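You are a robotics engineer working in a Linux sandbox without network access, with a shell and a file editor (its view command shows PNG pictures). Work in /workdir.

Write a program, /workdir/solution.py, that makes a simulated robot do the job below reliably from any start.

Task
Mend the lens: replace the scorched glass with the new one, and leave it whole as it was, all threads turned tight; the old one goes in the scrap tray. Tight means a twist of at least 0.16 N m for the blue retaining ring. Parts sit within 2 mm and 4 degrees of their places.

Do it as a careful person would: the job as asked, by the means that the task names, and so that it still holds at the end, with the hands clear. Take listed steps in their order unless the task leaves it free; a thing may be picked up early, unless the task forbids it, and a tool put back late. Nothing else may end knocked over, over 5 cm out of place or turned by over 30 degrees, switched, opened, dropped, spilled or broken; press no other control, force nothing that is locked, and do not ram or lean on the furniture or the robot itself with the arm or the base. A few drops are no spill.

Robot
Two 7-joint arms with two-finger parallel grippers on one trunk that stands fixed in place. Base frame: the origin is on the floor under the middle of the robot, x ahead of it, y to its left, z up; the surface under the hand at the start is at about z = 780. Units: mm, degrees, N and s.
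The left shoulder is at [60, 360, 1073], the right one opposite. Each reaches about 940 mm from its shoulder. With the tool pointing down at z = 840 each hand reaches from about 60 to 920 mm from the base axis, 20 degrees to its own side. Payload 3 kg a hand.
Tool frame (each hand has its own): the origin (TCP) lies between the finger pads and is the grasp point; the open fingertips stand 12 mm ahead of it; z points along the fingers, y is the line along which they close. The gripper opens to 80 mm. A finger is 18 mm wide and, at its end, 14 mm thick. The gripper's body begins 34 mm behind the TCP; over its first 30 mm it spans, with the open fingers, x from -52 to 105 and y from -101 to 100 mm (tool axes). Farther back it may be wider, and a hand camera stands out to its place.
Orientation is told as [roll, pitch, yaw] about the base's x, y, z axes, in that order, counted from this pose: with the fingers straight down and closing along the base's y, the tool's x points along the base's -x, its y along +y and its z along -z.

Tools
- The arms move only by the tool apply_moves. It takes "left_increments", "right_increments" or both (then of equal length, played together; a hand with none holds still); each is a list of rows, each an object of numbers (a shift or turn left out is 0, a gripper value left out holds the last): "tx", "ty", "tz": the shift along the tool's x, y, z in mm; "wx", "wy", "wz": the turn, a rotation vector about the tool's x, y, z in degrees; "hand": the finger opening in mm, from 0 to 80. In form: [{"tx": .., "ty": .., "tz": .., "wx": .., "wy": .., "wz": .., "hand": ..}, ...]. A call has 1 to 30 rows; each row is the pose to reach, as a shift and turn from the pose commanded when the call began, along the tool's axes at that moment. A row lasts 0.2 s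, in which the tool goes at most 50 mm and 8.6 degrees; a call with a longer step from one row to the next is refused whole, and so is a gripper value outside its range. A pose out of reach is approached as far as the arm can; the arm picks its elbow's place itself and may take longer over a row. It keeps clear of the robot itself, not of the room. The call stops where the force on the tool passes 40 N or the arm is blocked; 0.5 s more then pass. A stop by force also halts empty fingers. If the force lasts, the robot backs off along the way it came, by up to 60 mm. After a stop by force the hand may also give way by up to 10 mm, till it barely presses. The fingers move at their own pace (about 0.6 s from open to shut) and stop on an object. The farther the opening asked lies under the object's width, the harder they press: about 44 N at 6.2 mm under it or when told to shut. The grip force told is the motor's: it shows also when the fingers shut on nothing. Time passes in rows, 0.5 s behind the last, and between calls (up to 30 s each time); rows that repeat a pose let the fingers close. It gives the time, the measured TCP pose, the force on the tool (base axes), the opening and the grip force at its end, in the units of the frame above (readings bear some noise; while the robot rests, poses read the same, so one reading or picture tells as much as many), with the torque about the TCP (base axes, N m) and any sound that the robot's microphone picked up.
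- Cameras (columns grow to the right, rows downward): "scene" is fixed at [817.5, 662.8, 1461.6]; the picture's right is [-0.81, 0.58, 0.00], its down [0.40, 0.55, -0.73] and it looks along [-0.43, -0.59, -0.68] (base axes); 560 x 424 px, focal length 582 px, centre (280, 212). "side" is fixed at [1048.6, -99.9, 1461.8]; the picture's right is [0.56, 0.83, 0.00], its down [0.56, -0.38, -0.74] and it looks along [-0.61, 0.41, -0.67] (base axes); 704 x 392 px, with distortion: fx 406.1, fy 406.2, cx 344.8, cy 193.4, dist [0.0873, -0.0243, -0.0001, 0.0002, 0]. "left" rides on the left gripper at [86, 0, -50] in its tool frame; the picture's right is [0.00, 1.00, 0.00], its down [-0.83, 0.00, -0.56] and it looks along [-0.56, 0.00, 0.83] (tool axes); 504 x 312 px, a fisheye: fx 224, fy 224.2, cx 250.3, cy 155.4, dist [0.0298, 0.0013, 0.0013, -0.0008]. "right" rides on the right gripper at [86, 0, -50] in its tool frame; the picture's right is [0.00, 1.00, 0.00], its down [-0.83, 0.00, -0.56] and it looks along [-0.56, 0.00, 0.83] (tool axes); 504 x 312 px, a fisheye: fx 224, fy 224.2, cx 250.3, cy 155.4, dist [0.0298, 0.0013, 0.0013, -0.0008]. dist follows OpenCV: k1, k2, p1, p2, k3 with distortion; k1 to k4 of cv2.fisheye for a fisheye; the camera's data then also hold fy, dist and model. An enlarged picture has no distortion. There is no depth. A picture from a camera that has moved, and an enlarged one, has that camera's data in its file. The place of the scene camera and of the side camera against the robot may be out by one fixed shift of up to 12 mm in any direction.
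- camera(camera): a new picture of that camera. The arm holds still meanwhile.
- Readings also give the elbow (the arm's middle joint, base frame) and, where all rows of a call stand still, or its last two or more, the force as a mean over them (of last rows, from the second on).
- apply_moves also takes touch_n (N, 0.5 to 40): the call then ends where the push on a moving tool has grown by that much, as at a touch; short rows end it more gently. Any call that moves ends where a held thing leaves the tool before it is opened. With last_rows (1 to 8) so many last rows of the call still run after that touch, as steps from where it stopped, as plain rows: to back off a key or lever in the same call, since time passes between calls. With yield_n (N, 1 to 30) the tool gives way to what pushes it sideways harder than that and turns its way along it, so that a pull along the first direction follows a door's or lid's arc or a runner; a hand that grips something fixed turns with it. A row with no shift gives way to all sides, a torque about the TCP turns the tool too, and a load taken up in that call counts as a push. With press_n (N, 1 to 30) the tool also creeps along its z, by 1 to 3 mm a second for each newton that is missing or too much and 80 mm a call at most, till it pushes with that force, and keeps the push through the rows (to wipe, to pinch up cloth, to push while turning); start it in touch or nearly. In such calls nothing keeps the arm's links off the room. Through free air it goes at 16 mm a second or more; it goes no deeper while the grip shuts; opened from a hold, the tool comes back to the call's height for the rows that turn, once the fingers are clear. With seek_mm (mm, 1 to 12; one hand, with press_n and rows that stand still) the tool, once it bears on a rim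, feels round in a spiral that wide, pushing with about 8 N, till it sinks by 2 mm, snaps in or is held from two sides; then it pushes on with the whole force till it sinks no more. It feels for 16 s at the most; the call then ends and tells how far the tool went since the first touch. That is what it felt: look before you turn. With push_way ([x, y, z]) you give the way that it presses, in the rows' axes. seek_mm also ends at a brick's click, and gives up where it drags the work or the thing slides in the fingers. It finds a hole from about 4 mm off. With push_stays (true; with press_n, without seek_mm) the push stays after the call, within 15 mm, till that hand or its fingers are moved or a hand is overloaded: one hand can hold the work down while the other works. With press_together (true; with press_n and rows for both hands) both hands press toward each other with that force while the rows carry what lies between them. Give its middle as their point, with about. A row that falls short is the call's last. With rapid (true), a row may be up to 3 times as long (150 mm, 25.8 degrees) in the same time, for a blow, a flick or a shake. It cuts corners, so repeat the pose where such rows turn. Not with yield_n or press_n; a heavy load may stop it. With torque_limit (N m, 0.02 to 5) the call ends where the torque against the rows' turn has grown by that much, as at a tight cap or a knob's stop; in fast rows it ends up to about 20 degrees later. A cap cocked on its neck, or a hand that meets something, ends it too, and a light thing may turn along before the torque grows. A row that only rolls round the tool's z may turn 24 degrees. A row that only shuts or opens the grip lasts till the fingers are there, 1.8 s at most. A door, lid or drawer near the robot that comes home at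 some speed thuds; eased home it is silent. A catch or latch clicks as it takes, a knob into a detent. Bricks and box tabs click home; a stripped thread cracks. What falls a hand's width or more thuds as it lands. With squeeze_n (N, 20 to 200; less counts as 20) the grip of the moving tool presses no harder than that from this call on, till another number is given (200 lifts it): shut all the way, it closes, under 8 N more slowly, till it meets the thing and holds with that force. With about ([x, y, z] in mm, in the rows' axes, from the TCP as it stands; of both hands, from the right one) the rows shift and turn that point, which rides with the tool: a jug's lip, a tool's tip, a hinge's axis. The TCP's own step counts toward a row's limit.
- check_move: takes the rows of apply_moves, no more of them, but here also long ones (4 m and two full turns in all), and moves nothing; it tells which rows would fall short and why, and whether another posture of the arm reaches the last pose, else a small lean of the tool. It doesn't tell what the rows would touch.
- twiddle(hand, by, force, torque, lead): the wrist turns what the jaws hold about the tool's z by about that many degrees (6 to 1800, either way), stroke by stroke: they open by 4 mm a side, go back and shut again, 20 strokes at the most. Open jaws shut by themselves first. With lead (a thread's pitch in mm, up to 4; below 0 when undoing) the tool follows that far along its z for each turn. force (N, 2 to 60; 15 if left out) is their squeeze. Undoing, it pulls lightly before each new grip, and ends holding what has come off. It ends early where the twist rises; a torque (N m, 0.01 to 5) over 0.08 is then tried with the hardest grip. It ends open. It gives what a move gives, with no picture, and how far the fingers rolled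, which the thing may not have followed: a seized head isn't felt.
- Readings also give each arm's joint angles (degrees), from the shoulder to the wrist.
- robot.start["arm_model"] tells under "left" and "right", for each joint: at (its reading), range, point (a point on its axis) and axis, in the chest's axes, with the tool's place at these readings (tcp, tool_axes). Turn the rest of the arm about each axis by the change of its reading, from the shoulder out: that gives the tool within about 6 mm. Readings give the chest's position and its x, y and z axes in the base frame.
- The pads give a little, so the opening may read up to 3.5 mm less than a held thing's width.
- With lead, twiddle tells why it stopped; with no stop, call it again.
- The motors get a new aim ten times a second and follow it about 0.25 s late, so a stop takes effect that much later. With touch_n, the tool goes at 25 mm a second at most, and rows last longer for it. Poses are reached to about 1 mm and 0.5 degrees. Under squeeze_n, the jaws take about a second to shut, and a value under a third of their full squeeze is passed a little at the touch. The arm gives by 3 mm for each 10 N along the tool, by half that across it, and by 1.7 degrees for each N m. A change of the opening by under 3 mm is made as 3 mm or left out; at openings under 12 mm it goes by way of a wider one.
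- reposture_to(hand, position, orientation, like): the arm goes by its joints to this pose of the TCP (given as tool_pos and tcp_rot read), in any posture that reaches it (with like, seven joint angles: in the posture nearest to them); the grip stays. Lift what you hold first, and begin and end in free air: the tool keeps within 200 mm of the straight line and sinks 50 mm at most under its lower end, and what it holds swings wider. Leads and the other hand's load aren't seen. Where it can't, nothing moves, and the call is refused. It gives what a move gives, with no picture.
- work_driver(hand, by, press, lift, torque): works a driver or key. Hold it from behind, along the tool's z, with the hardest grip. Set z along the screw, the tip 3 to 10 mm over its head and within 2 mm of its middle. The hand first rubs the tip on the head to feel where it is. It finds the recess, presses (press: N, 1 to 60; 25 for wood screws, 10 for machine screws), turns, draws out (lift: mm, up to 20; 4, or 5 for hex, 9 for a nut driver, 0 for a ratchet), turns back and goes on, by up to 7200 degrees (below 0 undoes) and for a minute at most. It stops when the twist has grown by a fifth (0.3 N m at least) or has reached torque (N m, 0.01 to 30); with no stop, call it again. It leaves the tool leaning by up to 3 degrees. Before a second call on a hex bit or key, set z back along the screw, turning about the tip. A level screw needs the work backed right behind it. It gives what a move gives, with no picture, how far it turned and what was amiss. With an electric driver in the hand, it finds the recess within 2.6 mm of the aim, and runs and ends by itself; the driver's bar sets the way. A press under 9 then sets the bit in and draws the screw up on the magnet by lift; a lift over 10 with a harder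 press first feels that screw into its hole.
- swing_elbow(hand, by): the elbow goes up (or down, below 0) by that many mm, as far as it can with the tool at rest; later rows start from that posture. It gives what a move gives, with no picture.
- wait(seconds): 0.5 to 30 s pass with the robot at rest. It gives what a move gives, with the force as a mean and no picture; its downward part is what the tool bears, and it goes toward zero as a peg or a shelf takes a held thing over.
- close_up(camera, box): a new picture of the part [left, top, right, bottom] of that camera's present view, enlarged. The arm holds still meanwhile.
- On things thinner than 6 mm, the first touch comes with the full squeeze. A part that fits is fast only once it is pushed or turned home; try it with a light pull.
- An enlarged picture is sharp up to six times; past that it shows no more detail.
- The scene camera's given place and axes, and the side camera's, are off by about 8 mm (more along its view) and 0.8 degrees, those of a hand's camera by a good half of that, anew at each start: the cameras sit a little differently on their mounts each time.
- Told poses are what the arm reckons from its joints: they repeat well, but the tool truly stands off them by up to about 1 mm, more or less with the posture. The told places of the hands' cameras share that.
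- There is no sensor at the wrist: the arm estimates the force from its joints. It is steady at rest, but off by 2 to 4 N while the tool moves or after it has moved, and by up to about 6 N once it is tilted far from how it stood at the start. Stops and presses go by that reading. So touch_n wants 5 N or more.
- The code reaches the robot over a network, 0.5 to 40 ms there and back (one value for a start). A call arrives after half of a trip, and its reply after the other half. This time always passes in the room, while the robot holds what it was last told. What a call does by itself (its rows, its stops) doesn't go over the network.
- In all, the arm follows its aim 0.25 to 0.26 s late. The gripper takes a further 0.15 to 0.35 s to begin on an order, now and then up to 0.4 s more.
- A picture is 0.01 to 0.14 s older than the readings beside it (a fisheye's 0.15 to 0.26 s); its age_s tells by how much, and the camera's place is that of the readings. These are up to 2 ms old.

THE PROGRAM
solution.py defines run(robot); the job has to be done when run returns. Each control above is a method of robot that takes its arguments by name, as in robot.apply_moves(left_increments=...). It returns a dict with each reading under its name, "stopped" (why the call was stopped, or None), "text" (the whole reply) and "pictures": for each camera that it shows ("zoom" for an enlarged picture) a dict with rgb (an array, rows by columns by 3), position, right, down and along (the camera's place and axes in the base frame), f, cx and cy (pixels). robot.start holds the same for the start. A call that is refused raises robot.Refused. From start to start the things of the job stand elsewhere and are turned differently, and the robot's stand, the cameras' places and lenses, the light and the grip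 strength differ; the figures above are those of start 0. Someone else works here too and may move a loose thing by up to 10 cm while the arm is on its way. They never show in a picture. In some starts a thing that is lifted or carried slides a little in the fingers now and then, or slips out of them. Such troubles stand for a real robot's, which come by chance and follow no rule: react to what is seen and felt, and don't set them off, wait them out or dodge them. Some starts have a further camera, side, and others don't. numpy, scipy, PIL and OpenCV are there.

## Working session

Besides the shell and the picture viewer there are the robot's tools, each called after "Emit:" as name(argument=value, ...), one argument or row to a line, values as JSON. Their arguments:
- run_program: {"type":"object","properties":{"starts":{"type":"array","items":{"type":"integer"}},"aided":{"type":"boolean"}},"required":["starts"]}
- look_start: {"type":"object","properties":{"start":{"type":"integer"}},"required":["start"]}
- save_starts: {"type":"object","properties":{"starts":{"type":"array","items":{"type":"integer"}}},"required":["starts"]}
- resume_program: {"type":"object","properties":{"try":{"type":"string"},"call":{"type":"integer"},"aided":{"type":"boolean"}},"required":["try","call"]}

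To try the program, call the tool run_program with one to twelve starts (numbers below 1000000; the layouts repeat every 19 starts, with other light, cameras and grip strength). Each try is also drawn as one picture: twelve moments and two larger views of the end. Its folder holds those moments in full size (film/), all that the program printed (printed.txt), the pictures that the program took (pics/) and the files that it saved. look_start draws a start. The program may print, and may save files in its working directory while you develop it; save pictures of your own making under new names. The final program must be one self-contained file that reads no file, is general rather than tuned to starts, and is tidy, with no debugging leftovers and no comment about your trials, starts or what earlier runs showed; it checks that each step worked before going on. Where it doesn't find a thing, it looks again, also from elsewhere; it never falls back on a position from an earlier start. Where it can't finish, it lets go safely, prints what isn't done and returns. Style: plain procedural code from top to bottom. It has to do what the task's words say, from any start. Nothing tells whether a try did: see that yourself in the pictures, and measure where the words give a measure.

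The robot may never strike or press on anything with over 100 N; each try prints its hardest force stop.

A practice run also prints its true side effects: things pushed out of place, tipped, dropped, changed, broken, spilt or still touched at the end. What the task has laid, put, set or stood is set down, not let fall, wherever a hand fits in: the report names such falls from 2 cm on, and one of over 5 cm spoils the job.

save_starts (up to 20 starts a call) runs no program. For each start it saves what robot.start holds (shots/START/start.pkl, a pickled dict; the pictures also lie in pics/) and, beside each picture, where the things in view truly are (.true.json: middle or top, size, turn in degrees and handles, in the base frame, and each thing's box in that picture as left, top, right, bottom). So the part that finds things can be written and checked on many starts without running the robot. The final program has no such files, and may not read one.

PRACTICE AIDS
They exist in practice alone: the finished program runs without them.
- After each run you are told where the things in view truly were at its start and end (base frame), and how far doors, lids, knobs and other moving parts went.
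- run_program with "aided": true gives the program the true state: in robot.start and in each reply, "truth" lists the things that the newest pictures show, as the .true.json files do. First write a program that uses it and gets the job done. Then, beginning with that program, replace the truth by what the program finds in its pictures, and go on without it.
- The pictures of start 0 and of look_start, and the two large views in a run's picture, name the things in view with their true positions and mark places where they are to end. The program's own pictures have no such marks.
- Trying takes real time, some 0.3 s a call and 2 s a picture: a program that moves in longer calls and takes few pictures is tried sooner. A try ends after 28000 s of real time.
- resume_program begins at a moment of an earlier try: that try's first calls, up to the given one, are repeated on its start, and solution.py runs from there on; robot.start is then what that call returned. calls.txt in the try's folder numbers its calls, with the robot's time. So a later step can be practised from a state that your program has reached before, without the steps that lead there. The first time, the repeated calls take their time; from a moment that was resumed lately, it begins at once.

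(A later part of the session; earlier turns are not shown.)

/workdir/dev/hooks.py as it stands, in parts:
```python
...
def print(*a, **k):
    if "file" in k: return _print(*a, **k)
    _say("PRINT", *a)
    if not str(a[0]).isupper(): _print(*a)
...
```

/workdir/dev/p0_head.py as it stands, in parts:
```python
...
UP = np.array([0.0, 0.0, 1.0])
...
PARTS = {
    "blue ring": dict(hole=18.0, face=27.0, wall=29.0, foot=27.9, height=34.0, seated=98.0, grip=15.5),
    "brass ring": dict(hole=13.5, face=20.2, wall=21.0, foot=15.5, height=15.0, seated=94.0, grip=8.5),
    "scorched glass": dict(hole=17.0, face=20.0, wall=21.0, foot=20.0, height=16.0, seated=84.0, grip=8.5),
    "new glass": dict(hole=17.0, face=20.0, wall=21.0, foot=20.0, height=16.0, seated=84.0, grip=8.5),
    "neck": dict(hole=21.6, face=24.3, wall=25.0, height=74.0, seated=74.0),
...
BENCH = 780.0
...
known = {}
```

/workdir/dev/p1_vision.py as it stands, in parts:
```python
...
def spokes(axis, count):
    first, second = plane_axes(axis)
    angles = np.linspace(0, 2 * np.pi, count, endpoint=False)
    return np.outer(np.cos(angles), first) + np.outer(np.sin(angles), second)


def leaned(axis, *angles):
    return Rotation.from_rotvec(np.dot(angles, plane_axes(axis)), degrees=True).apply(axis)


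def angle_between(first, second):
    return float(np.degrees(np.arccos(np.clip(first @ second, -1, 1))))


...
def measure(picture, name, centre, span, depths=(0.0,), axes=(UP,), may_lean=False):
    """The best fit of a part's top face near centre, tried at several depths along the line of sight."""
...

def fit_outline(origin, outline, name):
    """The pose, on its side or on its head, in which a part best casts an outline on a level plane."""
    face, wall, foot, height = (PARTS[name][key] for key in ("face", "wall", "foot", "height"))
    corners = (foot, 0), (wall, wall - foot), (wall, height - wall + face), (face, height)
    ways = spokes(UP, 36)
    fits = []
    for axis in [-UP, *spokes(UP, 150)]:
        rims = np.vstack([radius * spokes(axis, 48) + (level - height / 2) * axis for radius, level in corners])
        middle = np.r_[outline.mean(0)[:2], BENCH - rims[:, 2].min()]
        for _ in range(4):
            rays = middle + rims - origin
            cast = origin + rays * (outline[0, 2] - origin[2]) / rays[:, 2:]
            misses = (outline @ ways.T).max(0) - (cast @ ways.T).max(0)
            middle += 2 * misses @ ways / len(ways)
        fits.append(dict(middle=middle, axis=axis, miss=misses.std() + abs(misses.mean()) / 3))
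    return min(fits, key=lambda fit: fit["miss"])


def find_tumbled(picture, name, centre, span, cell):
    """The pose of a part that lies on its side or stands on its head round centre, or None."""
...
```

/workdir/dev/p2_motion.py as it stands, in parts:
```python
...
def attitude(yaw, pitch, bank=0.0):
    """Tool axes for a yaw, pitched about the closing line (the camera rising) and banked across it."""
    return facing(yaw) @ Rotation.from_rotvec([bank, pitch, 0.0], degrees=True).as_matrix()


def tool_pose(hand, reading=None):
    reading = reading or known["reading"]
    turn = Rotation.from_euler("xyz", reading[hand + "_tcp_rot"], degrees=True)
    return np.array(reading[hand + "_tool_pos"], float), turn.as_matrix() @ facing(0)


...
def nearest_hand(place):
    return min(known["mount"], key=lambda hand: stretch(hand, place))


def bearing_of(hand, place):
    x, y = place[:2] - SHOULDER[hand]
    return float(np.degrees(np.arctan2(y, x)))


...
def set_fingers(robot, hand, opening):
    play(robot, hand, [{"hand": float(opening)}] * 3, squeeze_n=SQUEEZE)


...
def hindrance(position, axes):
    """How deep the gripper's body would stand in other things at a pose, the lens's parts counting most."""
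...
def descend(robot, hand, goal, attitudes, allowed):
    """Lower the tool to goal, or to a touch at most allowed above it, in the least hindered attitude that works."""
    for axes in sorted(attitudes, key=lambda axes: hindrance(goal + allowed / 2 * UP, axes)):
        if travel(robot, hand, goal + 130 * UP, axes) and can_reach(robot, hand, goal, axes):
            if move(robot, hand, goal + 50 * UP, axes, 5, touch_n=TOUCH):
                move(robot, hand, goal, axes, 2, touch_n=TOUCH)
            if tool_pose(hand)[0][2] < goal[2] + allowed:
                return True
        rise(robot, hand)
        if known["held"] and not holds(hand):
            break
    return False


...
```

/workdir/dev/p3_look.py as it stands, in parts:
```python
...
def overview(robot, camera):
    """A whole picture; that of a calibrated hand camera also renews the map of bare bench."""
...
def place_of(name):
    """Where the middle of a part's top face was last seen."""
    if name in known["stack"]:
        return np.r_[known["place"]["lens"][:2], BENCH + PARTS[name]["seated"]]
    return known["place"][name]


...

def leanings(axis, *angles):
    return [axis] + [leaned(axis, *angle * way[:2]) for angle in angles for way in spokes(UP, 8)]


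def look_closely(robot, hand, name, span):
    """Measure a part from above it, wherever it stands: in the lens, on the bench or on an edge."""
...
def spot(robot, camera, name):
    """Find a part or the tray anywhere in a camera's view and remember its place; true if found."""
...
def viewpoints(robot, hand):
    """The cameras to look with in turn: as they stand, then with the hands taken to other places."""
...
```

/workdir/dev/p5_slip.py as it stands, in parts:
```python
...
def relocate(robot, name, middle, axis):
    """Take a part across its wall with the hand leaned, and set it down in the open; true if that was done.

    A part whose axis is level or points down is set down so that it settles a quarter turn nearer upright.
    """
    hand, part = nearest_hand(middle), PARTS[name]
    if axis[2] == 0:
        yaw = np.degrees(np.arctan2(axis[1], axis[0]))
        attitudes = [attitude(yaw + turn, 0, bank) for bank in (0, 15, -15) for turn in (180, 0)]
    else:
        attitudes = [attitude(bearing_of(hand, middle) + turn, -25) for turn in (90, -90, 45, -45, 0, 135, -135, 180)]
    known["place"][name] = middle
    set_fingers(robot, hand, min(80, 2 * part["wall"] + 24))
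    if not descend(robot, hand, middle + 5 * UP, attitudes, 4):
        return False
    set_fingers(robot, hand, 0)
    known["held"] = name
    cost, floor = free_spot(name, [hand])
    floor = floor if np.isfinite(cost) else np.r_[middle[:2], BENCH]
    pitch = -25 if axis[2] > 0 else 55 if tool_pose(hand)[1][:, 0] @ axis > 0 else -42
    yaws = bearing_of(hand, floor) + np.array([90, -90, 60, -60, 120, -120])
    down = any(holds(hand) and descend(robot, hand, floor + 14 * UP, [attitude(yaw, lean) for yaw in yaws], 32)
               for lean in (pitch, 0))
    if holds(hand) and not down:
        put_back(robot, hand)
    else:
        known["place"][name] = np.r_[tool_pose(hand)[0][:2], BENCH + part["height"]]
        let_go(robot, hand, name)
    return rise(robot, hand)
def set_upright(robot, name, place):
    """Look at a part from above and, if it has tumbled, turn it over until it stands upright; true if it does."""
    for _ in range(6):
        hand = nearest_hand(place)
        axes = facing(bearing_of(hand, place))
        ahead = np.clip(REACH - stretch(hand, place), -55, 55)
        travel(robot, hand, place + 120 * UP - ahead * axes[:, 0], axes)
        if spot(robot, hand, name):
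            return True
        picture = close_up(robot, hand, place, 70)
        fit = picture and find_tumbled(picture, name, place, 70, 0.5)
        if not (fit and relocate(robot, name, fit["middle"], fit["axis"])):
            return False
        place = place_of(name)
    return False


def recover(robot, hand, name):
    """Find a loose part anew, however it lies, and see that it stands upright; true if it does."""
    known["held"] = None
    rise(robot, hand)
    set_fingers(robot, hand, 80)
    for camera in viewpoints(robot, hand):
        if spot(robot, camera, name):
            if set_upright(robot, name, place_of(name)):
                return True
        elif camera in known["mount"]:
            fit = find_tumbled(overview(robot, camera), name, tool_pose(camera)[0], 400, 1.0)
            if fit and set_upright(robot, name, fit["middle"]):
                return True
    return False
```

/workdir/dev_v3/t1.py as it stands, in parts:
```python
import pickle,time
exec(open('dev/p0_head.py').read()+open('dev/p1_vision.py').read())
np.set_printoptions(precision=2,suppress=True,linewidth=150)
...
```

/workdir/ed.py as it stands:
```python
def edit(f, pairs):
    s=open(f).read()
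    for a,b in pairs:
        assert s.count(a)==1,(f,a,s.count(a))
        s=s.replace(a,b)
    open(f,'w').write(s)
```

```bash
cd /workdir; cat dev/hooks.py; cat dev/e9.py; cat mkresume.py; cat rep.sh; ls runs | tr '\n' ' '
```

```text
# ======== development hooks ========
import time as _time, pickle as _pickle, os as _os
np.set_printoptions(precision=2, suppress=True, linewidth=200)
_log = open("log.txt", "w")
_n = [0]
_depth = [0]
def _say(*a):
    print("%3d" % _n[0], " " * _depth[0], *a, file=_log, flush=True)
_print = print
def print(*a, **k):
    if "file" in k: return _print(*a, **k)
    _say("PRINT", *a)
    if not str(a[0]).isupper(): _print(*a)
class _Proxy:
    def __init__(s, r): s._r = r; s.start = r.start; s.Refused = r.Refused
    def __getattr__(s, m):
        f = getattr(s._r, m)
        def g(**k):
            _n[0] += 1
            r = f(**k)
            if "left_tool_pos" in r:
                h = k.get("hand") or ("left" if "left_increments" in k else "right")
                ex = [l for l in r["text"].split("\n") if not l.startswith(("left", "right", "chest", "time", "stopped"))]
                if "heard" in r["text"] or "left the tool" in r["text"]: _say("EVENT", ex, r["stopped"])
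                st = (r["stopped"] or "").replace("; the commanded pose now lies on the row's line, as far along as the tool got", "").replace("the force on the tool changed by as much as was asked", "touch")
                _say(".", m[:5], h[0], {a: b for a, b in k.items() if "incr" not in a and a not in ("hand", "squeeze_n")} or "", "t%.0f" % r["time"], r[h + "_tool_pos"], r[h + "_tcp_rot"], "F", r[h + "_contact_force"], "Mz", r[h + "_moment"][2], "gap", r[h + "_finger_gap"], r[h + "_gripper_force"], st, ex or "")
            return r
        return g
def _plain():
    return {k: (v if k != "reading" else None) for k, v in known.items()}
def _short(v):
    if isinstance(v, dict) and "score" in v: return "fit(%s tilt %s s%.2f)" % (v["centre"], v["axis"][:2] * 57.3, v["score"])
    if isinstance(v, dict) and "miss" in v: return "tumbled(%s axis %s miss %.2f)" % (v["middle"], v["axis"], v["miss"])
    if isinstance(v, tuple): return "(" + ", ".join(_short(x) for x in v) + ")"
    if isinstance(v, (float, np.floating)): return "%.2f" % v
    return str(v)
def _trace(name, enter=True):
    f = globals()[name]
    def g(*a, **k):
        args = " ".join(x for x in a if isinstance(x, str))
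        if enter: _say(">", name, args); _depth[0] += 1
        if name in ("pick_up", "screw_on", "search", "recover", "relocate"): _pickle.dump(_plain(), open("known_%d.pkl" % _n[0], "wb"))
        t = _time.process_time()
        r = f(*a, **k)
        if enter: _depth[0] -= 1
        _say("<", name, args, _short(r), "" if enter else "%.1fs" % (_time.process_time() - t))
        if name == "find_tumbled":
            _pickle.dump((({x: y for x, y in a[0].items() if x != "smooth"},) + a[1:], k), open("t_%03d.pkl" % _n[0], "wb"))
        if name == "measure":
            _pickle.dump((({x: y for x, y in a[0].items() if x != "smooth"},) + a[1:], k), open("m_%03d.pkl" % _n[0], "wb"))
        if name == "calibrate": _say("   mount", known["mount"], known["place"])
        if name == "free_spot": cv2.imwrite("bare_%03d.png" % _n[0], known["bare"].astype(np.uint8) * 255)
        return r
    globals()[name] = g
for _f in "bring pick_up grip seat set_aside stand_on put_in_tray search calibrate unscrew screw_on fit_in_lens tighten put_back recover set_upright relocate descend".split():
    if _f in globals(): _trace(_f)
for _f in "measure scorched_share in_hand spot free_spot find_tray choose_hand twist_of feel_down can_reach find_tumbled".split(): _trace(_f, False)
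_run = run
def run(robot):
    try: _run(_Proxy(robot))
    finally: _pickle.dump(_plain(), open("known_end.pkl", "wb"))
def tell(robot, word):
    return [(t["centre"], t.get("tilt")) for t in truth(robot, word)]
def drop_near(robot, h, name, d, angle):
    lens = known["place"]["lens"]
    _print(" bring", bring(robot, name, "bench"), _n[0], tell(robot, "brass"))
    _print(" pick", pick_up(robot, h, name), end=" ")
    if not holds(h): return False
    way = np.array([np.cos(np.radians(angle)), np.sin(np.radians(angle)), 0])
    p = np.r_[lens[:2], BENCH] + d * way
    axes = facing(angle + 180)
    travel(robot, h, p + 140 * UP, axes)
    move(robot, h, p + 15 * UP, axes, 3, touch_n=6)
    _print("z", tool_pose(h)[0][2] - BENCH, end=" ")
    let_go(robot, h, name)
    rise(robot, h)
    known["place"][name] = p + (PARTS[name]["height"] + 5) * UP
    _print("dropped", d, angle, tell(robot, name[:5] if name != "blue ring" else "blue ret"))
    _print(" recover", recover(robot, h, name), known["place"][name])
    return True
def experiment(robot):
    h = "left"
    for d, angle in ((63, 170), (57, 125), (58, 215), (56, 80), (10, 100), (25, 170)):
        if not drop_near(robot, h, "brass ring", d, angle): break
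    _print(" bring", bring(robot, "brass ring", "bench"), tell(robot, "brass"))
"""usage: mkresume.py known.pkl experiment.py  -> builds solution.py with restore(robot) available"""
import sys, pickle, base64, zlib, subprocess, numpy as np
k = pickle.load(open(sys.argv[1], "rb"))
def plain(v):
    if isinstance(v, np.ndarray): return ("arr", v.tolist(), str(v.dtype))
    if isinstance(v, dict): return {a: plain(b) for a, b in v.items()}
    return v
blob = base64.b64encode(zlib.compress(pickle.dumps(plain(k), 2))).decode()
src = '''
import base64 as _b64, zlib as _zlib
def _unplain(v):
    if isinstance(v, tuple) and v and v[0] == "arr": return np.array(v[1], v[2])
    if isinstance(v, dict): return {a: _unplain(b) for a, b in v.items()}
    return v
def restore(robot):
    known.update(_unplain(_pickle.loads(_zlib.decompress(_b64.b64decode("%s")))))
    pictures = {}
    start = robot.wait(seconds=0.5)
    for camera in ("left", "right", "scene", "side"):
        try: pictures[camera] = robot.camera(camera=camera)["pictures"][camera]
        except Exception: pass
    robot.start = dict(start, pictures=pictures)
    known["reading"] = start
def keep(tag, picture):
    _pickle.dump({a: b for a, b in picture.items() if a != "smooth"}, open("k_%%s.pkl" %% tag, "wb"))
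    cv2.imwrite("k_%%s.png" %% tag, picture["rgb"][..., ::-1])
def truth(robot, word):
    for camera in ("scene", "left", "right"):
        found = [t for t in robot.camera(camera=camera).get("truth", []) if word in t["name"]]
        if found: return found
    return []
''' % blob
src += open(sys.argv[2]).read()
src += '''
def run(robot):
    robot = _Proxy(robot)
    try:
        restore(robot)
        experiment(robot)
    finally: _pickle.dump(_plain(), open("known_end.pkl", "wb"))
'''
open("/tmp/e_resume.py", "w").write(src)
subprocess.check_call(["./build.sh", "/tmp/e_resume.py"])
#!/bin/bash
# compact report of unusual things in a run's log
for d in "$@"; do echo "== $d"; grep -v '\. apply' $d/log.txt | grep 'False\|None\|EVENT\|PRINT\|twist_of' | grep -v 'spot scene\|spot side\|find_tray' | cut -c1-170 | head -${N:-14}; done
002_start1 003_start1 004_start1 005_start1 006_start1 006_start15 006_start4 007_start0 008_start18 008_start2 008_start4 008_start6 009_start18 010_start18 011_start2 012_start1 012_start3 012_start4 012_start5 012_start6 012_start7 012_start8 012_start9 013_start7 014_start7 015_start0 015_start1 015_start18 015_start3 015_start5 015_start7 015_start8 015_start9 016_start1 016_start3 016_start5 016_start7 016_start8 016_start9 017_start3 017_start4 017_start8 017_start9 018_start19 018_start21 018_start29 018_start30 018_start31 018_start32 018_start33 018_start34 018_start35 018_start36 019_start35 020_start101 020_start102 020_start38 020_start39 020_start41 020_start42 020_start43 020_start44 020_start45 020_start46 020_start47 020_start56 021_start41 022_start41 023_start41 024_start41 025_start41 026_start41 027_start41 028_start41 029_start41 
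```

```bash
cd /workdir; grep -il "slip\|left the tool\|leaves the tool\|thud" runs/0*/log.txt | tr '\n' ' '; echo; grep -i -n "left the tool\|slip\|thud" runs/00*/log.txt runs/01*/log.txt runs/020*/log.txt | cut -c1-260 | head -30
```

```text
runs/008_start2/log.txt runs/008_start6/log.txt runs/018_start30/log.txt runs/020_start41/log.txt runs/024_start41/log.txt runs/027_start41/log.txt 
runs/008_start2/log.txt:68: 52     . twidd r {'by': -1200, 'force': 30, 'lead': -1.5} t173 [780.3, -38.7, 872.7] [0.0, -0.2, 55.7] F [2.2, 0.5, 0.1] Mz -0.25 gap 71.8 0.1 it turns too hard, or the strokes slip, at about 0.80 N m ['fingers rolled: -223.0', 'str
runs/008_start6/log.txt:77: 56    . apply r  t159 [649.6, -175.6, 934.5] [-0.1, -0.3, 156.6] F [-1.1, -0.6, -0.4] Mz -0.03 gap 47.9 0.0 stopped in row 11 (right hand): the held thing left the tool; the commanded pose is now the measured one ['heard: thud, thud
runs/008_start6/log.txt:79: 57   . apply r  t161 [649.6, -175.5, 934.6] [-0.1, -0.3, 156.6] F [-1.2, -0.2, -0.4] Mz -0.04 gap 79.9 0.1  ['heard: thud']
runs/018_start30/log.txt:297:195     EVENT [] stopped in row 4 (left hand): the held thing left the tool; the commanded pose is now the measured one
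runs/018_start30/log.txt:298:195     . apply l  t333 [612.4, 264.1, 866.6] [0.0, 0.0, -5.1] F [0.0, 0.7, -0.3] Mz -0.16 gap 11.5 0.0 stopped in row 4 (left hand): the held thing left the tool; the commanded pose is now the measured one 
runs/018_start30/log.txt:329:212     EVENT [] stopped in row 4 (left hand): the held thing left the tool; the commanded pose is now the measured one
runs/018_start30/log.txt:330:212     . apply l  t351 [616.1, 269.0, 856.9] [0.2, -0.3, -4.0] F [-1.3, -0.1, 0.3] Mz -0.15 gap 0.0 22.3 stopped in row 4 (left hand): the held thing left the tool; the commanded pose is now the measured one 
runs/018_start30/log.txt:362:230     EVENT ['heard: thud'] stopped in row 5 (left hand): the held thing left the tool; the commanded pose is now the measured one
runs/018_start30/log.txt:363:230     . apply l  t372 [627.0, 214.9, 894.1] [-0.2, -0.2, -17.2] F [-0.6, 0.9, 0.1] Mz 0.14 gap 31.1 0.0 stopped in row 5 (left hand): the held thing left the tool; the commanded pose is now the measured one ['heard: thud']
runs/020_start41/log.txt:125:100     EVENT ['heard: thud'] stopped in row 10 (left hand): the held thing left the tool; the commanded pose is now the measured one
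runs/020_start41/log.txt:126:100     . apply l  t189 [678.3, 176.0, 917.2] [0.2, -0.1, -21.7] F [1.0, 0.1, 0.4] Mz -0.04 gap 25.1 0.0 stopped in row 10 (left hand): the held thing left the tool; the commanded pose is now the measured one ['heard: thud']
```

```bash
cd /workdir; sed -n 285,372p runs/018_start30/log.txt | cut -c1-200; echo ......; sed -n 112,128p runs/020_start41/log.txt | cut -c1-200; echo ....; sed -n 70,80p runs/008_start6/log.txt | cut -c1-200
```

```text
189     < measure brass ring fit([613.26 264.31 792.72] tilt [-0.21  0.16] s0.97) 0.1s
190     . apply l {'touch_n': 6.0} t327 [613.5, 264.9, 810.4] [-0.2, -0.4, -4.6] F [-0.3, -0.4, 1.3] Mz 0.16 gap 59.9 0.0  
191     . apply l {'touch_n': 6.0} t328 [613.2, 264.3, 796.0] [0.0, 0.2, -5.1] F [0.0, 0.4, 0.8] Mz 0.07 gap 59.9 0.0  
191     < feel_down left -0.22 0.0s
192     . apply l  t330 [613.2, 264.3, 796.1] [0.0, 0.2, -5.1] F [0.1, 0.1, 0.6] Mz 0.07 gap 40.3 28.5  
193     < measure brass ring fit([613.4  263.32 794.28] tilt [-0.21  0.16] s0.84) 0.8s
193     < in_hand left brass ring ([-0.29 -0.96  1.82], [ 0.01  0.   -1.  ]) 0.8s
193    < grip left brass ring True 
194    . apply l  t332 [613.1, 264.2, 816.2] [0.0, 0.2, -5.1] F [-0.5, 1.1, -1.7] Mz -0.11 gap 40.3 28.6  
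194   < pick_up left brass ring True 
194   > fit_in_lens left brass ring
194    > seat left brass ring
195     EVENT [] stopped in row 4 (left hand): the held thing left the tool; the commanded pose is now the measured one
195     . apply l  t333 [612.4, 264.1, 866.6] [0.0, 0.0, -5.1] F [0.0, 0.7, -0.3] Mz -0.16 gap 11.5 0.0 stopped in row 4 (left hand): the held thing left the tool; the commanded pose is now the measur
195    < seat left brass ring False 
195   < fit_in_lens left brass ring False 
196   . apply l  t334 [612.3, 264.1, 934.4] [0.0, 0.0, -5.1] F [-0.1, 0.3, 0.1] Mz 0.03 gap 0.0 22.3  
197   . apply l  t336 [612.0, 264.2, 935.1] [0.0, 0.0, -5.1] F [0.1, -0.1, 0.1] Mz 0.0 gap 79.8 0.0  
197   > search brass ring left
199    < measure brass ring fit([616.72 269.14 794.14] tilt [-0.22  0.07] s0.99) 0.4s
199    < spot left brass ring True 0.7s
199   < search brass ring left True 
199   < choose_hand brass ring lens (left, []) 0.0s
199   < choose_hand brass ring lens (left, []) 0.0s
199   > pick_up left brass ring
199    > grip left brass ring
200     . apply l  t338 [617.5, 268.8, 878.6] [0.0, 0.1, -4.3] F [-1.0, 0.6, 0.0] Mz 0.09 gap 79.8 0.0  
201     < measure brass ring fit([616.36 269.09 793.96] tilt [-0.22  0.08] s0.98) 0.5s
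203     . apply l  t340 [615.9, 269.2, 879.9] [0.0, 0.1, -4.1] F [-0.4, -0.3, -0.3] Mz 0.01 gap 79.8 0.1  
204     . apply l  t341 [615.9, 269.1, 879.9] [0.0, 0.1, -4.1] F [-0.5, -0.4, -0.5] Mz 0.01 gap 59.6 0.1  
205     . apply l {'touch_n': 6.0} t344 [616.8, 269.1, 821.5] [-0.1, -0.1, -4.5] F [0.6, 0.1, 0.8] Mz 0.32 gap 59.6 0.1  
205     < feel_down left -0.46 0.0s
206     < measure brass ring fit([616.38 268.93 793.68] tilt [-0.23  0.12] s0.98) 0.1s
207     . apply l {'touch_n': 6.0} t345 [616.7, 269.0, 810.9] [-0.1, -0.1, -4.5] F [-1.1, 0.0, 1.6] Mz 0.2 gap 59.6 0.0  
208     . apply l {'touch_n': 6.0} t347 [616.7, 269.2, 797.4] [-0.1, -0.1, -4.0] F [-1.0, 0.1, 0.2] Mz 0.24 gap 59.6 0.0  
208     < feel_down left 0.22 0.0s
209     . apply l  t348 [616.3, 269.0, 797.2] [0.2, -0.2, -4.0] F [-1.3, -0.4, 1.2] Mz 0.16 gap 40.3 29.1  
210     < measure brass ring fit([615.82 268.26 794.46] tilt [-0.19  0.12] s0.86) 0.5s
210     < in_hand left brass ring ([ 0.44 -0.78  2.74], [-0.    0.01 -1.  ]) 0.6s
210    < grip left brass ring True 
211    . apply l  t350 [616.2, 268.9, 817.5] [0.2, -0.2, -4.0] F [0.7, -0.2, -0.2] Mz -0.12 gap 40.3 29.1  
211   < pick_up left brass ring True 
211   > fit_in_lens left brass ring
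211    > seat left brass ring
212     EVENT [] stopped in row 4 (left hand): the held thing left the tool; the commanded pose is now the measured one
212     . apply l  t351 [616.1, 269.0, 856.9] [0.2, -0.3, -4.0] F [-1.3, -0.1, 0.3] Mz -0.15 gap 0.0 22.3 stopped in row 4 (left hand): the held thing left the tool; the commanded pose is now the meas
212    < seat left brass ring False 
212   < fit_in_lens left brass ring False 
213   . apply l  t353 [616.0, 269.2, 934.8] [0.2, -0.2, -4.0] F [-0.2, -0.2, 1.4] Mz -0.08 gap 0.0 21.9  
214   . apply l  t355 [615.9, 269.2, 934.8] [0.2, -0.2, -4.0] F [-0.3, -0.2, 1.4] Mz -0.09 gap 79.5 0.0  
214   > search brass ring left
216    < measure brass ring fit([611.37 278.04 793.65] tilt [-0.22  0.07] s0.99) 0.4s
216    < spot left brass ring True 0.7s
216   < search brass ring left True 
216   < choose_hand brass ring lens (left, []) 0.0s
216   < choose_hand brass ring lens (left, []) 0.0s
216   > pick_up left brass ring
216    > grip left brass ring
217     . apply l  t357 [612.0, 277.9, 879.1] [0.2, 0.0, -13.2] F [-0.6, -0.9, 0.2] Mz 0.05 gap 79.5 0.1  
218     < measure brass ring fit([610.95 277.92 794.19] tilt [-0.14  0.16] s0.95) 0.5s
220     . apply l  t358 [611.1, 278.3, 879.4] [-0.3, 0.1, -13.7] F [-0.2, 0.0, -1.0] Mz -0.1 gap 79.5 0.2  
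221     . apply l  t360 [611.1, 278.3, 879.5] [-0.3, 0.1, -13.7] F [-0.2, -0.1, -0.8] Mz -0.09 gap 59.4 0.1  
222     . apply l {'touch_n': 6.0} t362 [610.8, 277.5, 821.7] [0.2, 0.0, -13.7] F [0.4, 0.5, 0.7] Mz 0.19 gap 59.4 0.1  
222     < feel_down left -0.49 0.0s
223     < measure brass ring fit([611.11 278.1  794.15] tilt [-0.25  0.17] s0.97) 0.2s
224     . apply l {'touch_n': 6.0} t364 [611.2, 277.6, 811.0] [0.2, 0.0, -13.2] F [-0.7, 0.7, 1.0] Mz 0.18 gap 59.4 0.1  
225     . apply l {'touch_n': 6.0} t365 [611.5, 279.2, 798.2] [-0.3, 0.1, -13.7] F [-0.7, 0.0, -0.1] Mz 0.04 gap 59.4 0.1  
225     < feel_down left 0.55 0.0s
226     . apply l  t367 [611.4, 278.8, 798.1] [-0.3, 0.1, -13.6] F [-0.9, -0.6, -0.4] Mz 0.01 gap 41.2 28.9  
227     < measure brass ring fit([610.77 278.13 794.14] tilt [-0.19  0.23] s0.89) 0.6s
227     < in_hand left brass ring ([ 0.45 -0.77  3.96], [ 0.01 -0.   -1.  ]) 0.6s
227    < grip left brass ring True 
228    . apply l  t369 [610.5, 279.0, 817.7] [-0.3, 0.1, -13.6] F [0.0, -0.4, -1.5] Mz -0.04 gap 41.2 28.9  
228   < pick_up left brass ring True 
228   > fit_in_lens left brass ring
228    > seat left brass ring
229     . apply l  t370 [610.1, 279.1, 894.5] [-0.3, 0.1, -13.6] F [-0.6, -0.6, -1.9] Mz -0.05 gap 41.2 29.2  
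230     EVENT ['heard: thud'] stopped in row 5 (left hand): the held thing left the tool; the commanded pose is now the measured one
230     . apply l  t372 [627.0, 214.9, 894.1] [-0.2, -0.2, -17.2] F [-0.6, 0.9, 0.1] Mz 0.14 gap 31.1 0.0 stopped in row 5 (left hand): the held thing left the tool; the commanded pose is now the meas
230    < seat left brass ring False 
230   < fit_in_lens left brass ring False 
231   . apply l  t373 [627.1, 214.9, 934.8] [-0.3, -0.3, -17.1] F [-0.9, -0.4, -0.3] Mz 0.21 gap 0.0 22.9  
232   . apply l  t375 [627.1, 215.0, 935.4] [-0.3, -0.3, -17.1] F [-0.5, 0.1, 0.2] Mz 0.2 gap 79.8 0.0  
232   > search brass ring left
234    < measure brass ring fit([621.65 253.23 793.75] tilt [-0.17  0.17] s0.99) 0.4s
234    < spot left brass ring True 0.7s
234   < search brass ring left True 
234   < choose_hand brass ring lens (left, []) 0.0s
......
 92     . apply l {'touch_n': 8} t170 [771.1, 81.9, 878.7] [0.1, -0.1, 43.8] F [0.8, 0.9, -1.2] Mz 0.03 gap 57.8 23.5 stopped in row 6 (left hand): touch 
 93     . apply l  t172 [770.1, 81.3, 878.8] [0.1, -0.1, 43.7] F [0.6, 0.8, -2.1] Mz -0.01 gap 73.7 0.2  
 94     . apply l  t176 [770.5, 81.1, 879.6] [0.3, 0.0, -86.5] F [0.1, 1.1, -1.7] Mz 0.0 gap 73.7 0.0  
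 95     . apply l  t178 [770.7, 81.0, 879.5] [0.2, 0.0, -86.5] F [-0.3, 1.3, -0.7] Mz 0.0 gap 57.8 24.3  
 96     . apply l  t182 [770.4, 81.8, 879.9] [-0.3, -0.2, 44.0] F [4.4, 2.0, 1.8] Mz 0.03 gap 57.8 23.7  
 97     . apply l {'touch_n': 8} t184 [770.4, 80.7, 887.9] [-0.3, -0.1, 43.6] F [0.2, -1.1, -0.3] Mz -0.11 gap 57.8 24.5  
 97    < unscrew left True 
 98    . apply l  t186 [770.4, 81.0, 908.2] [-0.3, -0.1, 43.6] F [-0.3, 1.1, -2.1] Mz -0.15 gap 57.8 23.8  
 98   < pick_up left blue ring True 
 98   > set_aside left blue ring
 98    < free_spot blue ring (67.27, [678. 176. 780.]) 0.0s
 98    > stand_on left blue ring
 99     . apply l  t186 [770.0, 81.1, 916.3] [-0.3, -0.1, 43.6] F [1.0, 0.0, -1.6] Mz -0.11 gap 57.8 24.1  
100     EVENT ['heard: thud'] stopped in row 10 (left hand): the held thing left the tool; the commanded pose is now the measured one
100     . apply l  t189 [678.3, 176.0, 917.2] [0.2, -0.1, -21.7] F [1.0, 0.1, 0.4] Mz -0.04 gap 25.1 0.0 stopped in row 10 (left hand): the held thing left the tool; the commanded pose is now the meas
100    < stand_on left blue ring False 
100    < free_spot blue ring (67.27, [678. 176. 780.]) 0.0s
....
 53    < unscrew right True 
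 54    . apply r  t155 [736.3, -37.8, 906.4] [-0.1, -0.1, -123.8] F [0.4, -0.7, -2.3] Mz -0.06 gap 58.0 43.0  
 54   < pick_up right blue ring True 
 54   > set_aside right blue ring
 54    < free_spot blue ring [ 482. -436.  780.] 0.0s
 54    < grip_yaw right 4.79 0.0s
 55    . apply r  t156 [736.9, -37.8, 934.1] [-0.1, -0.1, -123.8] F [-0.3, -0.8, -1.8] Mz -0.17 gap 58.0 42.7  
 56    . apply r  t159 [649.6, -175.6, 934.5] [-0.1, -0.3, 156.6] F [-1.1, -0.6, -0.4] Mz -0.03 gap 47.9 0.0 stopped in row 11 (right hand): the held thing left the tool; the commanded pose is now the
 56   < set_aside right blue ring False 
 57   . apply r  t161 [649.6, -175.5, 934.6] [-0.1, -0.3, 156.6] F [-1.2, -0.2, -0.4] Mz -0.04 gap 79.9 0.1  ['heard: thud']
 57   > search blue ring right
```

```bash
cd /workdir; ls runs/029_start41 | tr '\n' ' ' | cut -c1-1500; echo; cat runs/029_start41/printed.txt | head -20; grep -v '\. apply' runs/029_start41/log.txt | sed -n 1,400p | grep -n -A32 '> recover' | head -60 | cut -c1-150; cat dev/t9.py
```

```text
bare_005.png bare_009.png bare_028.png bare_033.png bare_060.png bare_068.png bare_072.png bare_085.png bare_1076.png bare_1080.png bare_668.png bare_673.png calls.txt film film.png known_1002.pkl known_1061.pkl known_1065.pkl known_1080.pkl known_1090.pkl known_112.pkl known_1122.pkl known_1203.pkl known_1284.pkl known_129.pkl known_1404.pkl known_204.pkl known_21.pkl known_274.pkl known_33.pkl known_349.pkl known_434.pkl known_45.pkl known_52.pkl known_549.pkl known_610.pkl known_673.pkl known_676.pkl known_687.pkl known_719.pkl known_72.pkl known_800.pkl known_881.pkl known_9.pkl known_93.pkl known_end.pkl log.txt m_012.pkl m_017.pkl m_024.pkl m_028.pkl m_036.pkl m_041.pkl m_048.pkl m_052.pkl m_075.pkl m_080.pkl m_084.pkl m_088.pkl m_095.pkl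 m_100.pkl m_1000.pkl m_1001.pkl m_104.pkl m_1050.pkl m_1051.pkl m_1052.pkl m_1053.pkl m_1054.pkl m_1056.pkl m_1057.pkl m_1058.pkl m_1059.pkl m_1060.pkl m_1065.pkl m_1067.pkl m_1069.pkl m_1075.pkl m_1083.pkl m_1089.pkl m_1093.pkl m_1094.pkl m_1095.pkl m_1096.pkl m_1097.pkl m_1100.pkl m_1101.pkl m_1102.pkl m_1103.pkl m_1104.pkl m_1106.pkl m_1107.pkl m_1108.pkl m_1109.pkl m_1110.pkl m_1113.pkl m_1117.pkl m_1118.pkl m_1119.pkl m_1120.pkl m_1121.pkl m_115.pkl m_116.pkl m_117.pkl m_1173.pkl m_1174.pkl m_1175.pkl m_1176.pkl m_1177.pkl m_118.pkl m_1180.pkl m_1181.pkl m_1182.pkl m_1183.pkl m_1184.pkl m_1186.pkl m_1187.pkl m_1188.pkl m_1189.pkl m_119.pkl m_1190.pkl m_1194.pkl m_1198.pkl m_1199.pkl m_1200.pkl m_1201.pkl m_1202.pkl m_124.pkl m_125

 bring True 92 [([798.0, 392.0, 787.0], 0)]
 pick True z 39.299999999999955 dropped 63 170 [([708.0, 91.0, 797.0], 52)]
 recover False [708.84  89.78 787.5 ]
 bring False 1060 [([708.0, 91.0, 797.0], 52)]
 pick False  bring False [([708.0, 91.0, 797.0], 52)]
17: 21   > recover left brass ring
18- 24    < measure brass ring fit([695.81  93.79 795.  ] tilt [ 0.04 -0.05] s0.98) 0.5s
19- 24    < spot left brass ring True 0.9s
20- 24    > set_upright brass ring
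21- 28     < measure brass ring fit([695.66  93.54 795.44] tilt [ 0.1  -0.13] s0.99) 0.5s
22- 28     < spot left brass ring True 0.8s
23- 28    < set_upright brass ring True 
24- 28   < recover left brass ring True 
25- 28   < free_spot brass ring (139.10, [658.  28. 780.]) 0.0s
26- 28   < free_spot brass ring (48.23, [674. 208. 780.]) 0.0s
27- 28   < choose_hand brass ring bench (left, ['left']) 0.0s
28- 33   < free_spot brass ring (117.25, [662.  28. 780.]) 0.0s
29- 33   < free_spot brass ring (48.23, [674. 208. 780.]) 0.0s
30- 33   < choose_hand brass ring bench (left, ['left']) 0.0s
31- 33   > pick_up left brass ring
32- 33    > grip left brass ring
33- 36     < measure brass ring fit([695.82  93.81 794.97] tilt [-0.    0.07] s0.85) 0.9s
34- 40     < feel_down left -0.37 0.0s
35- 41     < measure brass ring fit([696.31  93.71 795.86] tilt [0.15 0.  ] s0.90) 0.2s
36- 44     < feel_down left 9.64 0.0s
37- 44    < grip left brass ring False 
38- 45   < pick_up left brass ring False 
39: 45   > recover left brass ring
40- 48    < measure brass ring fit([695.58  93.88 795.11] tilt [ 0.05 -0.05] s0.97) 0.5s
41- 48    < spot left brass ring True 0.8s
42- 48    > set_upright brass ring
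43- 52     < measure brass ring fit([695.88  93.3  795.13] tilt [ 0.13 -0.08] s0.98) 0.5s
44- 52     < spot left brass ring True 0.9s
45- 52    < set_upright brass ring True 
46- 52   < recover left brass ring True 
47- 52   > relocate brass ring
48- 53    > descend left
49- 57     < can_reach left True 0.0s
50- 59    < descend left True 
51- 60    < free_spot brass ring (48.23, [674. 208. 780.]) 0.0s
52- 60    > descend left
53- 63     < can_reach left True 0.0s
54- 65    < descend left True 
55- 68   < relocate brass ring True 
56- 68   < free_spot brass ring (48.23, [674. 208. 780.]) 0.0s
57- 68   < choose_hand brass ring bench (left, ['left']) 0.0s
58- 72   < free_spot brass ring (82.14, [670. 128. 780.]) 0.0s
59- 72   < choose_hand brass ring bench (left, ['left']) 0.0s
60- 72   > pick_up left brass ring
61- 72    > grip left brass ring
62- 75     < measure brass ring fit([674.01 208.06 795.16] tilt [ 0.24 -0.03] s0.92) 0.5s
63- 79     < feel_down left -0.16 0.0s
64- 80     < measure brass ring fit([673.75 207.44 795.11] tilt [ 0.2  -0.01] s0.95) 0.2s
65- 82     < feel_down left 0.79 0.0s
66- 84     < measure brass ring fit([673.67 207.57 795.43] tilt [0.24 0.05] s0.89) 0.6s
67- 84     < in_hand left brass ring ([-0.69 -0.15  3.87], [-0.01  0.01 -1.  ]) 0.6s
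68- 84    < grip left brass ring True 
69- 85   < pick_up left brass ring True 
70- 85   > set_aside left brass ring
71- 85    < free_spot brass ring (93.64, [798. 392. 780.]) 0.0s
--
90:112  > recover left brass ring
91-115   < measure brass ring fit([703.75  91.14 799.21] tilt [ 3.37 -0.74] s0.56) 0.9s
92-116   < measure brass ring fit([663.64  26.75 893.53] tilt [8.43 8.06] s0.15) 0.9s
93-117   < measure brass ring fit([744.37 -39.74 795.5 ] tilt [ 3.15 -0.53] s0.09) 0.7s
import sys, pickle, glob, time
src="".join(open(f).read() for f in sorted(glob.glob("/workdir/dev/p[0-3]_*.py")))
src=src.replace('''    return min(fits, key=lambda fit: fit["miss"])
''','''    best = min(fits, key=lambda fit: fit["miss"])
    best["other"] = min(f["miss"] for f in fits if f["axis"] @ best["axis"] < 0.5)
    return best
''',1)
exec(src)
np.set_printoptions(precision=2, suppress=True)
cases=[(f,"blue ring",[681,182,809]) for f in sorted(glob.glob("runs/021_start41/k_blue_z?.pkl"))]+[(f,"brass ring",[807,385,801]) for f in sorted(glob.glob("runs/025_start41/k_z?.pkl"))]
for f,n,c in cases:
    t=time.time(); x=find_tumbled(pickle.load(open(f,"rb")),n,np.array(c,float),70,0.5)
    print(f[5:], "%.1fs" % (time.time() - t), x and (x["middle"], x["axis"], round(float(x["miss"]), 2), round(float(x["other"]), 2)))
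for f in sys.argv[1:]:
    a, k = pickle.load(open(f, "rb")); t = time.time()
    x = find_tumbled(*a)
    print(f.split("/")[-1], a[1], a[3], "%.1fs" % (time.time() - t), x and (x["middle"], x["axis"], round(float(x["miss"]), 2), round(float(x["other"]), 2)))
```

```bash
cd /workdir; cat > dev/t11.py <<'EOF'
import sys, pickle, glob, time
src="".join(open(f).read() for f in sorted(glob.glob("/workdir/dev/p[0-3]_*.py")))
exec(src)
np.set_printoptions(precision=2, suppress=True)
files=[f for f in sorted(glob.glob("runs/02[2-9]_start41/t_*.pkl"))]
n=0
for f in files:
    a,k=pickle.load(open(f,"rb"))
    if a[3]!=70: continue
    n+=1
    if "029" in f and n>14: continue
    pic,name,place=a[:3]
    t=time.time()
    fit=measure(pic,name,np.r_[place[:2],BENCH+PARTS[name]["height"]+6],25,(0.0,-8.0,8.0),leanings(UP,25,40,55),True)
    x=find_tumbled(*a)
    print(f[5:],name,"%.1fs"%(time.time()-t), fit and (fit["centre"],fit["axis"],round(fit["score"],2)), x and (x["middle"],x["axis"],round(x["miss"],2)))
    cv2.imwrite("/tmp/z_%s.png"%(f[5:8]+f[-9:-4].replace("/","")),pic["rgb"][...,::-1])
EOF
python3 dev/t11.py; ls /tmp/z_*
```

```text
022_start41/t_019.pkl blue ring 1.7s (array([682.5 , 185.86, 822.38]), array([0.47, 0.45, 0.76]), 0.08) (array([680.3 , 181.65, 809.  ]), array([0.73, 0.68, 0.  ]), np.float64(0.27))
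023_start41/t_019.pkl blue ring 1.6s (array([679.78, 182.32, 819.8 ]), array([-0.59, -0.59,  0.55]), 0.09) (array([680.2 , 181.57, 809.  ]), array([0.73, 0.68, 0.  ]), np.float64(0.3))
023_start41/t_064.pkl blue ring 1.6s (array([670.84, 197.02, 817.89]), array([0.46, 0.44, 0.77]), 0.07) (array([669.54, 192.12, 809.  ]), array([0.7 , 0.71, 0.  ]), np.float64(0.31))
023_start41/t_092.pkl blue ring 1.6s (array([705.74, 379.  , 810.55]), array([-0.27,  0.23,  0.93]), 0.2) (array([708.4 , 378.32, 797.  ]), array([-0., -0., -1.]), np.float64(0.22))
023_start41/t_114.pkl blue ring 1.7s (array([685.91, 282.41, 811.61]), array([-0.48, -0.46,  0.75]), 0.08) (array([684.27, 287.31, 809.  ]), array([-0.1 , -0.99, -0.  ]), np.float64(0.25))
023_start41/t_250.pkl scorched glass 1.9s (array([668.49,  36.42, 790.59]), array([0.51, 0.64, 0.57]), 0.25) (array([663.93,  36.63, 801.  ]), array([-0.5 , -0.87, -0.  ]), np.float64(0.71))
024_start41/t_019.pkl blue ring 1.6s (array([680.21, 182.01, 818.54]), array([-0.59, -0.57,  0.56]), 0.1) (array([680.06, 181.44, 809.  ]), array([0.73, 0.68, 0.  ]), np.float64(0.3))
026_start41/t_011.pkl brass ring 1.5s (array([813.4 , 381.78, 785.66]), array([ 0.04, -0.8 ,  0.59]), 0.25) (array([806.85, 384.16, 801.  ]), array([-0.54,  0.84,  0.  ]), np.float64(0.47))
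027_start41/t_011.pkl brass ring 1.5s (array([826.02, 386.61, 776.09]), array([ 0.57, -0.58,  0.58]), 0.2) (array([805.33, 384.6 , 801.  ]), array([-0.54,  0.84,  0.  ]), np.float64(0.5))
027_start41/t_052.pkl brass ring 1.6s (array([751.98, 421.63, 793.04]), array([-0.38, -0.08,  0.92]), 0.03) (array([752.07, 421.63, 787.5 ]), array([-0., -0., -1.]), np.float64(0.15))
027_start41/t_142.pkl scorched glass 1.2s (array([670.14, 118.72, 791.66]), array([ 0.03, -0.82,  0.58]), 0.38) (array([666.48, 120.75, 801.  ]), array([-0.19,  0.98,  0.  ]), np.float64(0.97))
028_start41/t_017.pkl brass ring 1.7s (array([824.66, 386.5 , 780.82]), array([ 0.57, -0.59,  0.58]), 0.2) (array([807.11, 384.49, 801.  ]), array([-0.54,  0.84,  0.  ]), np.float64(0.43))
029_start41/t_1002.pkl brass ring 1.2s (array([701.65,  91.59, 801.42]), array([-0.78,  0.13,  0.62]), 0.94) (array([709.13,  89.96, 787.5 ]), array([-0., -0., -1.]), np.float64(1.11))
029_start41/t_1122.pkl brass ring 1.3s (array([701.35,  91.46, 801.38]), array([-0.78,  0.13,  0.62]), 0.93) (array([708.93,  89.79, 787.5 ]), array([-0., -0., -1.]), np.float64(1.13))
/tmp/z_022t_019.png
/tmp/z_023t_019.png
/tmp/z_023t_064.png
/tmp/z_023t_092.png
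/tmp/z_023t_114.png
/tmp/z_023t_250.png
/tmp/z_024t_019.png
/tmp/z_026t_011.png
/tmp/z_027t_011.png
/tmp/z_027t_052.png
/tmp/z_027t_142.png
/tmp/z_028t_017.png
/tmp/z_029_1002.png
/tmp/z_029_1122.png
```

```bash
cd /workdir; cp -r dev dev_v4; cat > /tmp/ed1.py <<'EOF'
from ed import edit
edit("dev/p1_vision.py", [
('''def angle_between(first, second):''',
'''def leanings(axis, *angles):
    return [axis] + [leaned(axis, *angle * way[:2]) for angle in angles for way in spokes(UP, 8)]


def angle_between(first, second):'''),
('''def fit_outline(origin, outline, name):''',
'''def find_leaning(picture, name, centre):
    """The pose of a part that leans steeply near centre and shows its top face, or None."""
    height = PARTS[name]["height"]
    top = np.r_[centre[:2], BENCH + height + 6]
    fit = measure(picture, name, top, 25, (0.0, -8.0, 8.0), leanings(UP, 25, 40, 55), may_lean=True)
    if not fit or fit["score"] < 0.6:
        return None
    return dict(middle=fit["centre"] - height / 2 * fit["axis"], axis=fit["axis"])


def fit_outline(origin, outline, name):'''),
])
edit("dev/p3_look.py", [
('''def leanings(axis, *angles):
    return [axis] + [leaned(axis, *angle * way[:2]) for angle in angles for way in spokes(UP, 8)]


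''', ''),
])
edit("dev/p2_motion.py", [
('''    for axes in sorted(attitudes, key=lambda axes: hindrance(goal + allowed / 2 * UP, axes)):
        if travel''', '''    for axes in sorted(attitudes, key=lambda axes: hindrance(goal + allowed / 2 * UP, axes))[:6]:
        if travel'''),
])
edit("dev/p5_slip.py", [
('''    """Take a part across its wall with the hand leaned, and set it down in the open; true if that was done.

    A part whose axis is level or points down is set down so that it settles a quarter turn nearer upright.
    """
    hand, part = nearest_hand(middle), PARTS[name]
    if axis[2] == 0:
        yaw = np.degrees(np.arctan2(axis[1], axis[0]))
        attitudes = [attitude(yaw + turn, 0, bank) for bank in (0, 15, -15) for turn in (180, 0)]
    else:
        attitudes = [attitude(bearing_of(hand, middle) + turn, -25) for turn in (90, -90, 45, -45, 0, 135, -135, 180)]
    known["place"][name] = middle
    set_fingers(robot, hand, min(80, 2 * part["wall"] + 24))
    if not descend(robot, hand, middle + 5 * UP, attitudes, 4):
        return False
''', '''    """Take a part across its wall and set it down in the open, as near upright as the hand leans; true if done."""
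    hand, part = nearest_hand(middle), PARTS[name]
    if abs(axis[2]) < 0.96:
        yaws = np.degrees(np.arctan2(axis[1], axis[0])) + np.array([180, 0])
        leans = (0, 0), (0, 15), (0, -15), (-25, 0), (-40, 0)
    else:
        yaws = bearing_of(hand, middle) + np.array([90, -90, 45, -45, 0, 135, -135, 180])
        leans = (-25, 0), (-40, 0)
    known["place"][name] = middle
    set_fingers(robot, hand, min(80, 2 * part["wall"] + 24))
    if not descend(robot, hand, middle + 5 * UP, [attitude(yaw, *lean) for lean in leans for yaw in yaws], 4):
        return False
'''),
('''    pitch = -25 if axis[2] > 0 else 55 if tool_pose(hand)[1][:, 0] @ axis > 0 else -42
''', '''    held_axis = tool_pose(hand)[1].T @ axis
    pitch = max(range(-42, 56), key=lambda pitch: attitude(0, pitch) @ held_axis @ UP)
'''),
('''if it has tumbled, turn it over until it stands upright; true if it does."""''',
 '''if it leans or has tumbled, turn it until it stands upright; true if it does."""'''),
('''        fit = picture and find_tumbled(picture, name, place, 70, 0.5)
''', '''        fit = picture and (find_leaning(picture, name, place) or find_tumbled(picture, name, place, 70, 0.5))
'''),
('''    for camera in viewpoints(robot, hand):
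        if spot(robot, camera, name):
            if set_upright(robot, name, place_of(name)):
                return True
        elif camera in known["mount"]:
            fit = find_tumbled(overview(robot, camera), name, tool_pose(camera)[0], 400, 1.0)
            if fit and set_upright(robot, name, fit["middle"]):
                return True
    return False
''', '''    sightings = 0
    for camera in viewpoints(robot, hand):
        place = sighting(robot, camera, name)
        if place is None:
            continue
        if set_upright(robot, name, place):
            return True
        sightings += 1
        if sightings == 4:
            break
    return False
'''),
('''def recover(robot, hand, name):''', '''def sighting(robot, camera, name):
    """Roughly where a camera shows a part, however it lies, or None."""
    if spot(robot, camera, name):
        return place_of(name)
    fit = camera in known["mount"] and find_tumbled(overview(robot, camera), name, tool_pose(camera)[0], 400, 1.0)
    return fit["middle"] if fit else None


def recover(robot, hand, name):'''),
])
edit("dev/hooks.py", [("can_reach find_tumbled", "can_reach find_tumbled find_leaning")])
EOF
PYTHONPATH=. python3 /tmp/ed1.py; grep -n "^ *4[01][0-9]\|^ *42[0-9]" runs/029_start41/calls.txt | cut -c1-140; sed -n '/^10[89]\|^11[0-5]/p' runs/029_start41/log.txt | head -12 | cut -c1-170
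```

```text
400:400 607.4 s apply_moves
401:401 607.4 s close_up
402:402 608.1 s camera
403:403 609.0 s apply_moves
404:404 610.4 s apply_moves
405:405 613.3 s apply_moves
406:406 613.3 s close_up
407:407 614.5 s apply_moves
408:408 616.0 s apply_moves
409:409 617.5 s apply_moves
410:410 617.5 s close_up
411:411 619.5 s apply_moves
412:412 621.2 s apply_moves
413:413 626.1 s apply_moves
414:414 631.6 s apply_moves
415:415 633.0 s apply_moves
416:416 634.5 s apply_moves
417:417 636.0 s apply_moves
418:418 636.0 s camera
419:419 637.5 s apply_moves
420:420 637.6 s camera
421:421 638.0 s close_up
422:422 638.9 s close_up
423:423 639.8 s close_up
424:424 640.5 s close_up
425:425 641.3 s close_up
426:426 641.8 s camera
427:427 645.5 s apply_moves
428:428 646.6 s apply_moves
429:429 646.7 s camera
108  . apply l {'touch_n': 6} t632 [708.7, 91.9, 819.3] [0.0, -0.1, -9.9] F [0.0, 0.0, 0.0] Mz -0.02 gap 40.3 22.5 stopped in row 25 (left hand): touch 
109  . apply l  t633 [708.8, 91.7, 820.4] [0.0, -0.1, -9.9] F [0.1, -0.2, 0.5] Mz -0.03 gap 58.5 0.1  
110  . apply l  t634 [708.6, 92.4, 865.3] [0.0, -0.2, -9.9] F [1.3, 1.4, -0.5] Mz -0.03 gap 58.5 0.0  
111  . apply l  t636 [709.0, 92.6, 934.8] [-0.3, 0.1, -9.9] F [-1.1, 0.9, -0.7] Mz -0.03 gap 58.5 0.1  
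112  > recover left brass ring
113   . apply l  t638 [709.0, 92.6, 934.9] [-0.3, 0.1, -9.9] F [-1.0, 0.9, -0.5] Mz -0.02 gap 80.2 0.1  
115   < measure brass ring fit([703.75  91.14 799.21] tilt [ 3.37 -0.74] s0.56) 0.9s
1080   < free_spot brass ring (117.25, [662.  28. 780.]) 0.0s
1080   < free_spot brass ring (48.64, [670. 208. 780.]) 0.0s
1080   < choose_hand brass ring bench (left, ['left']) 0.0s
1080   > pick_up left brass ring
1080    > grip left brass ring
```

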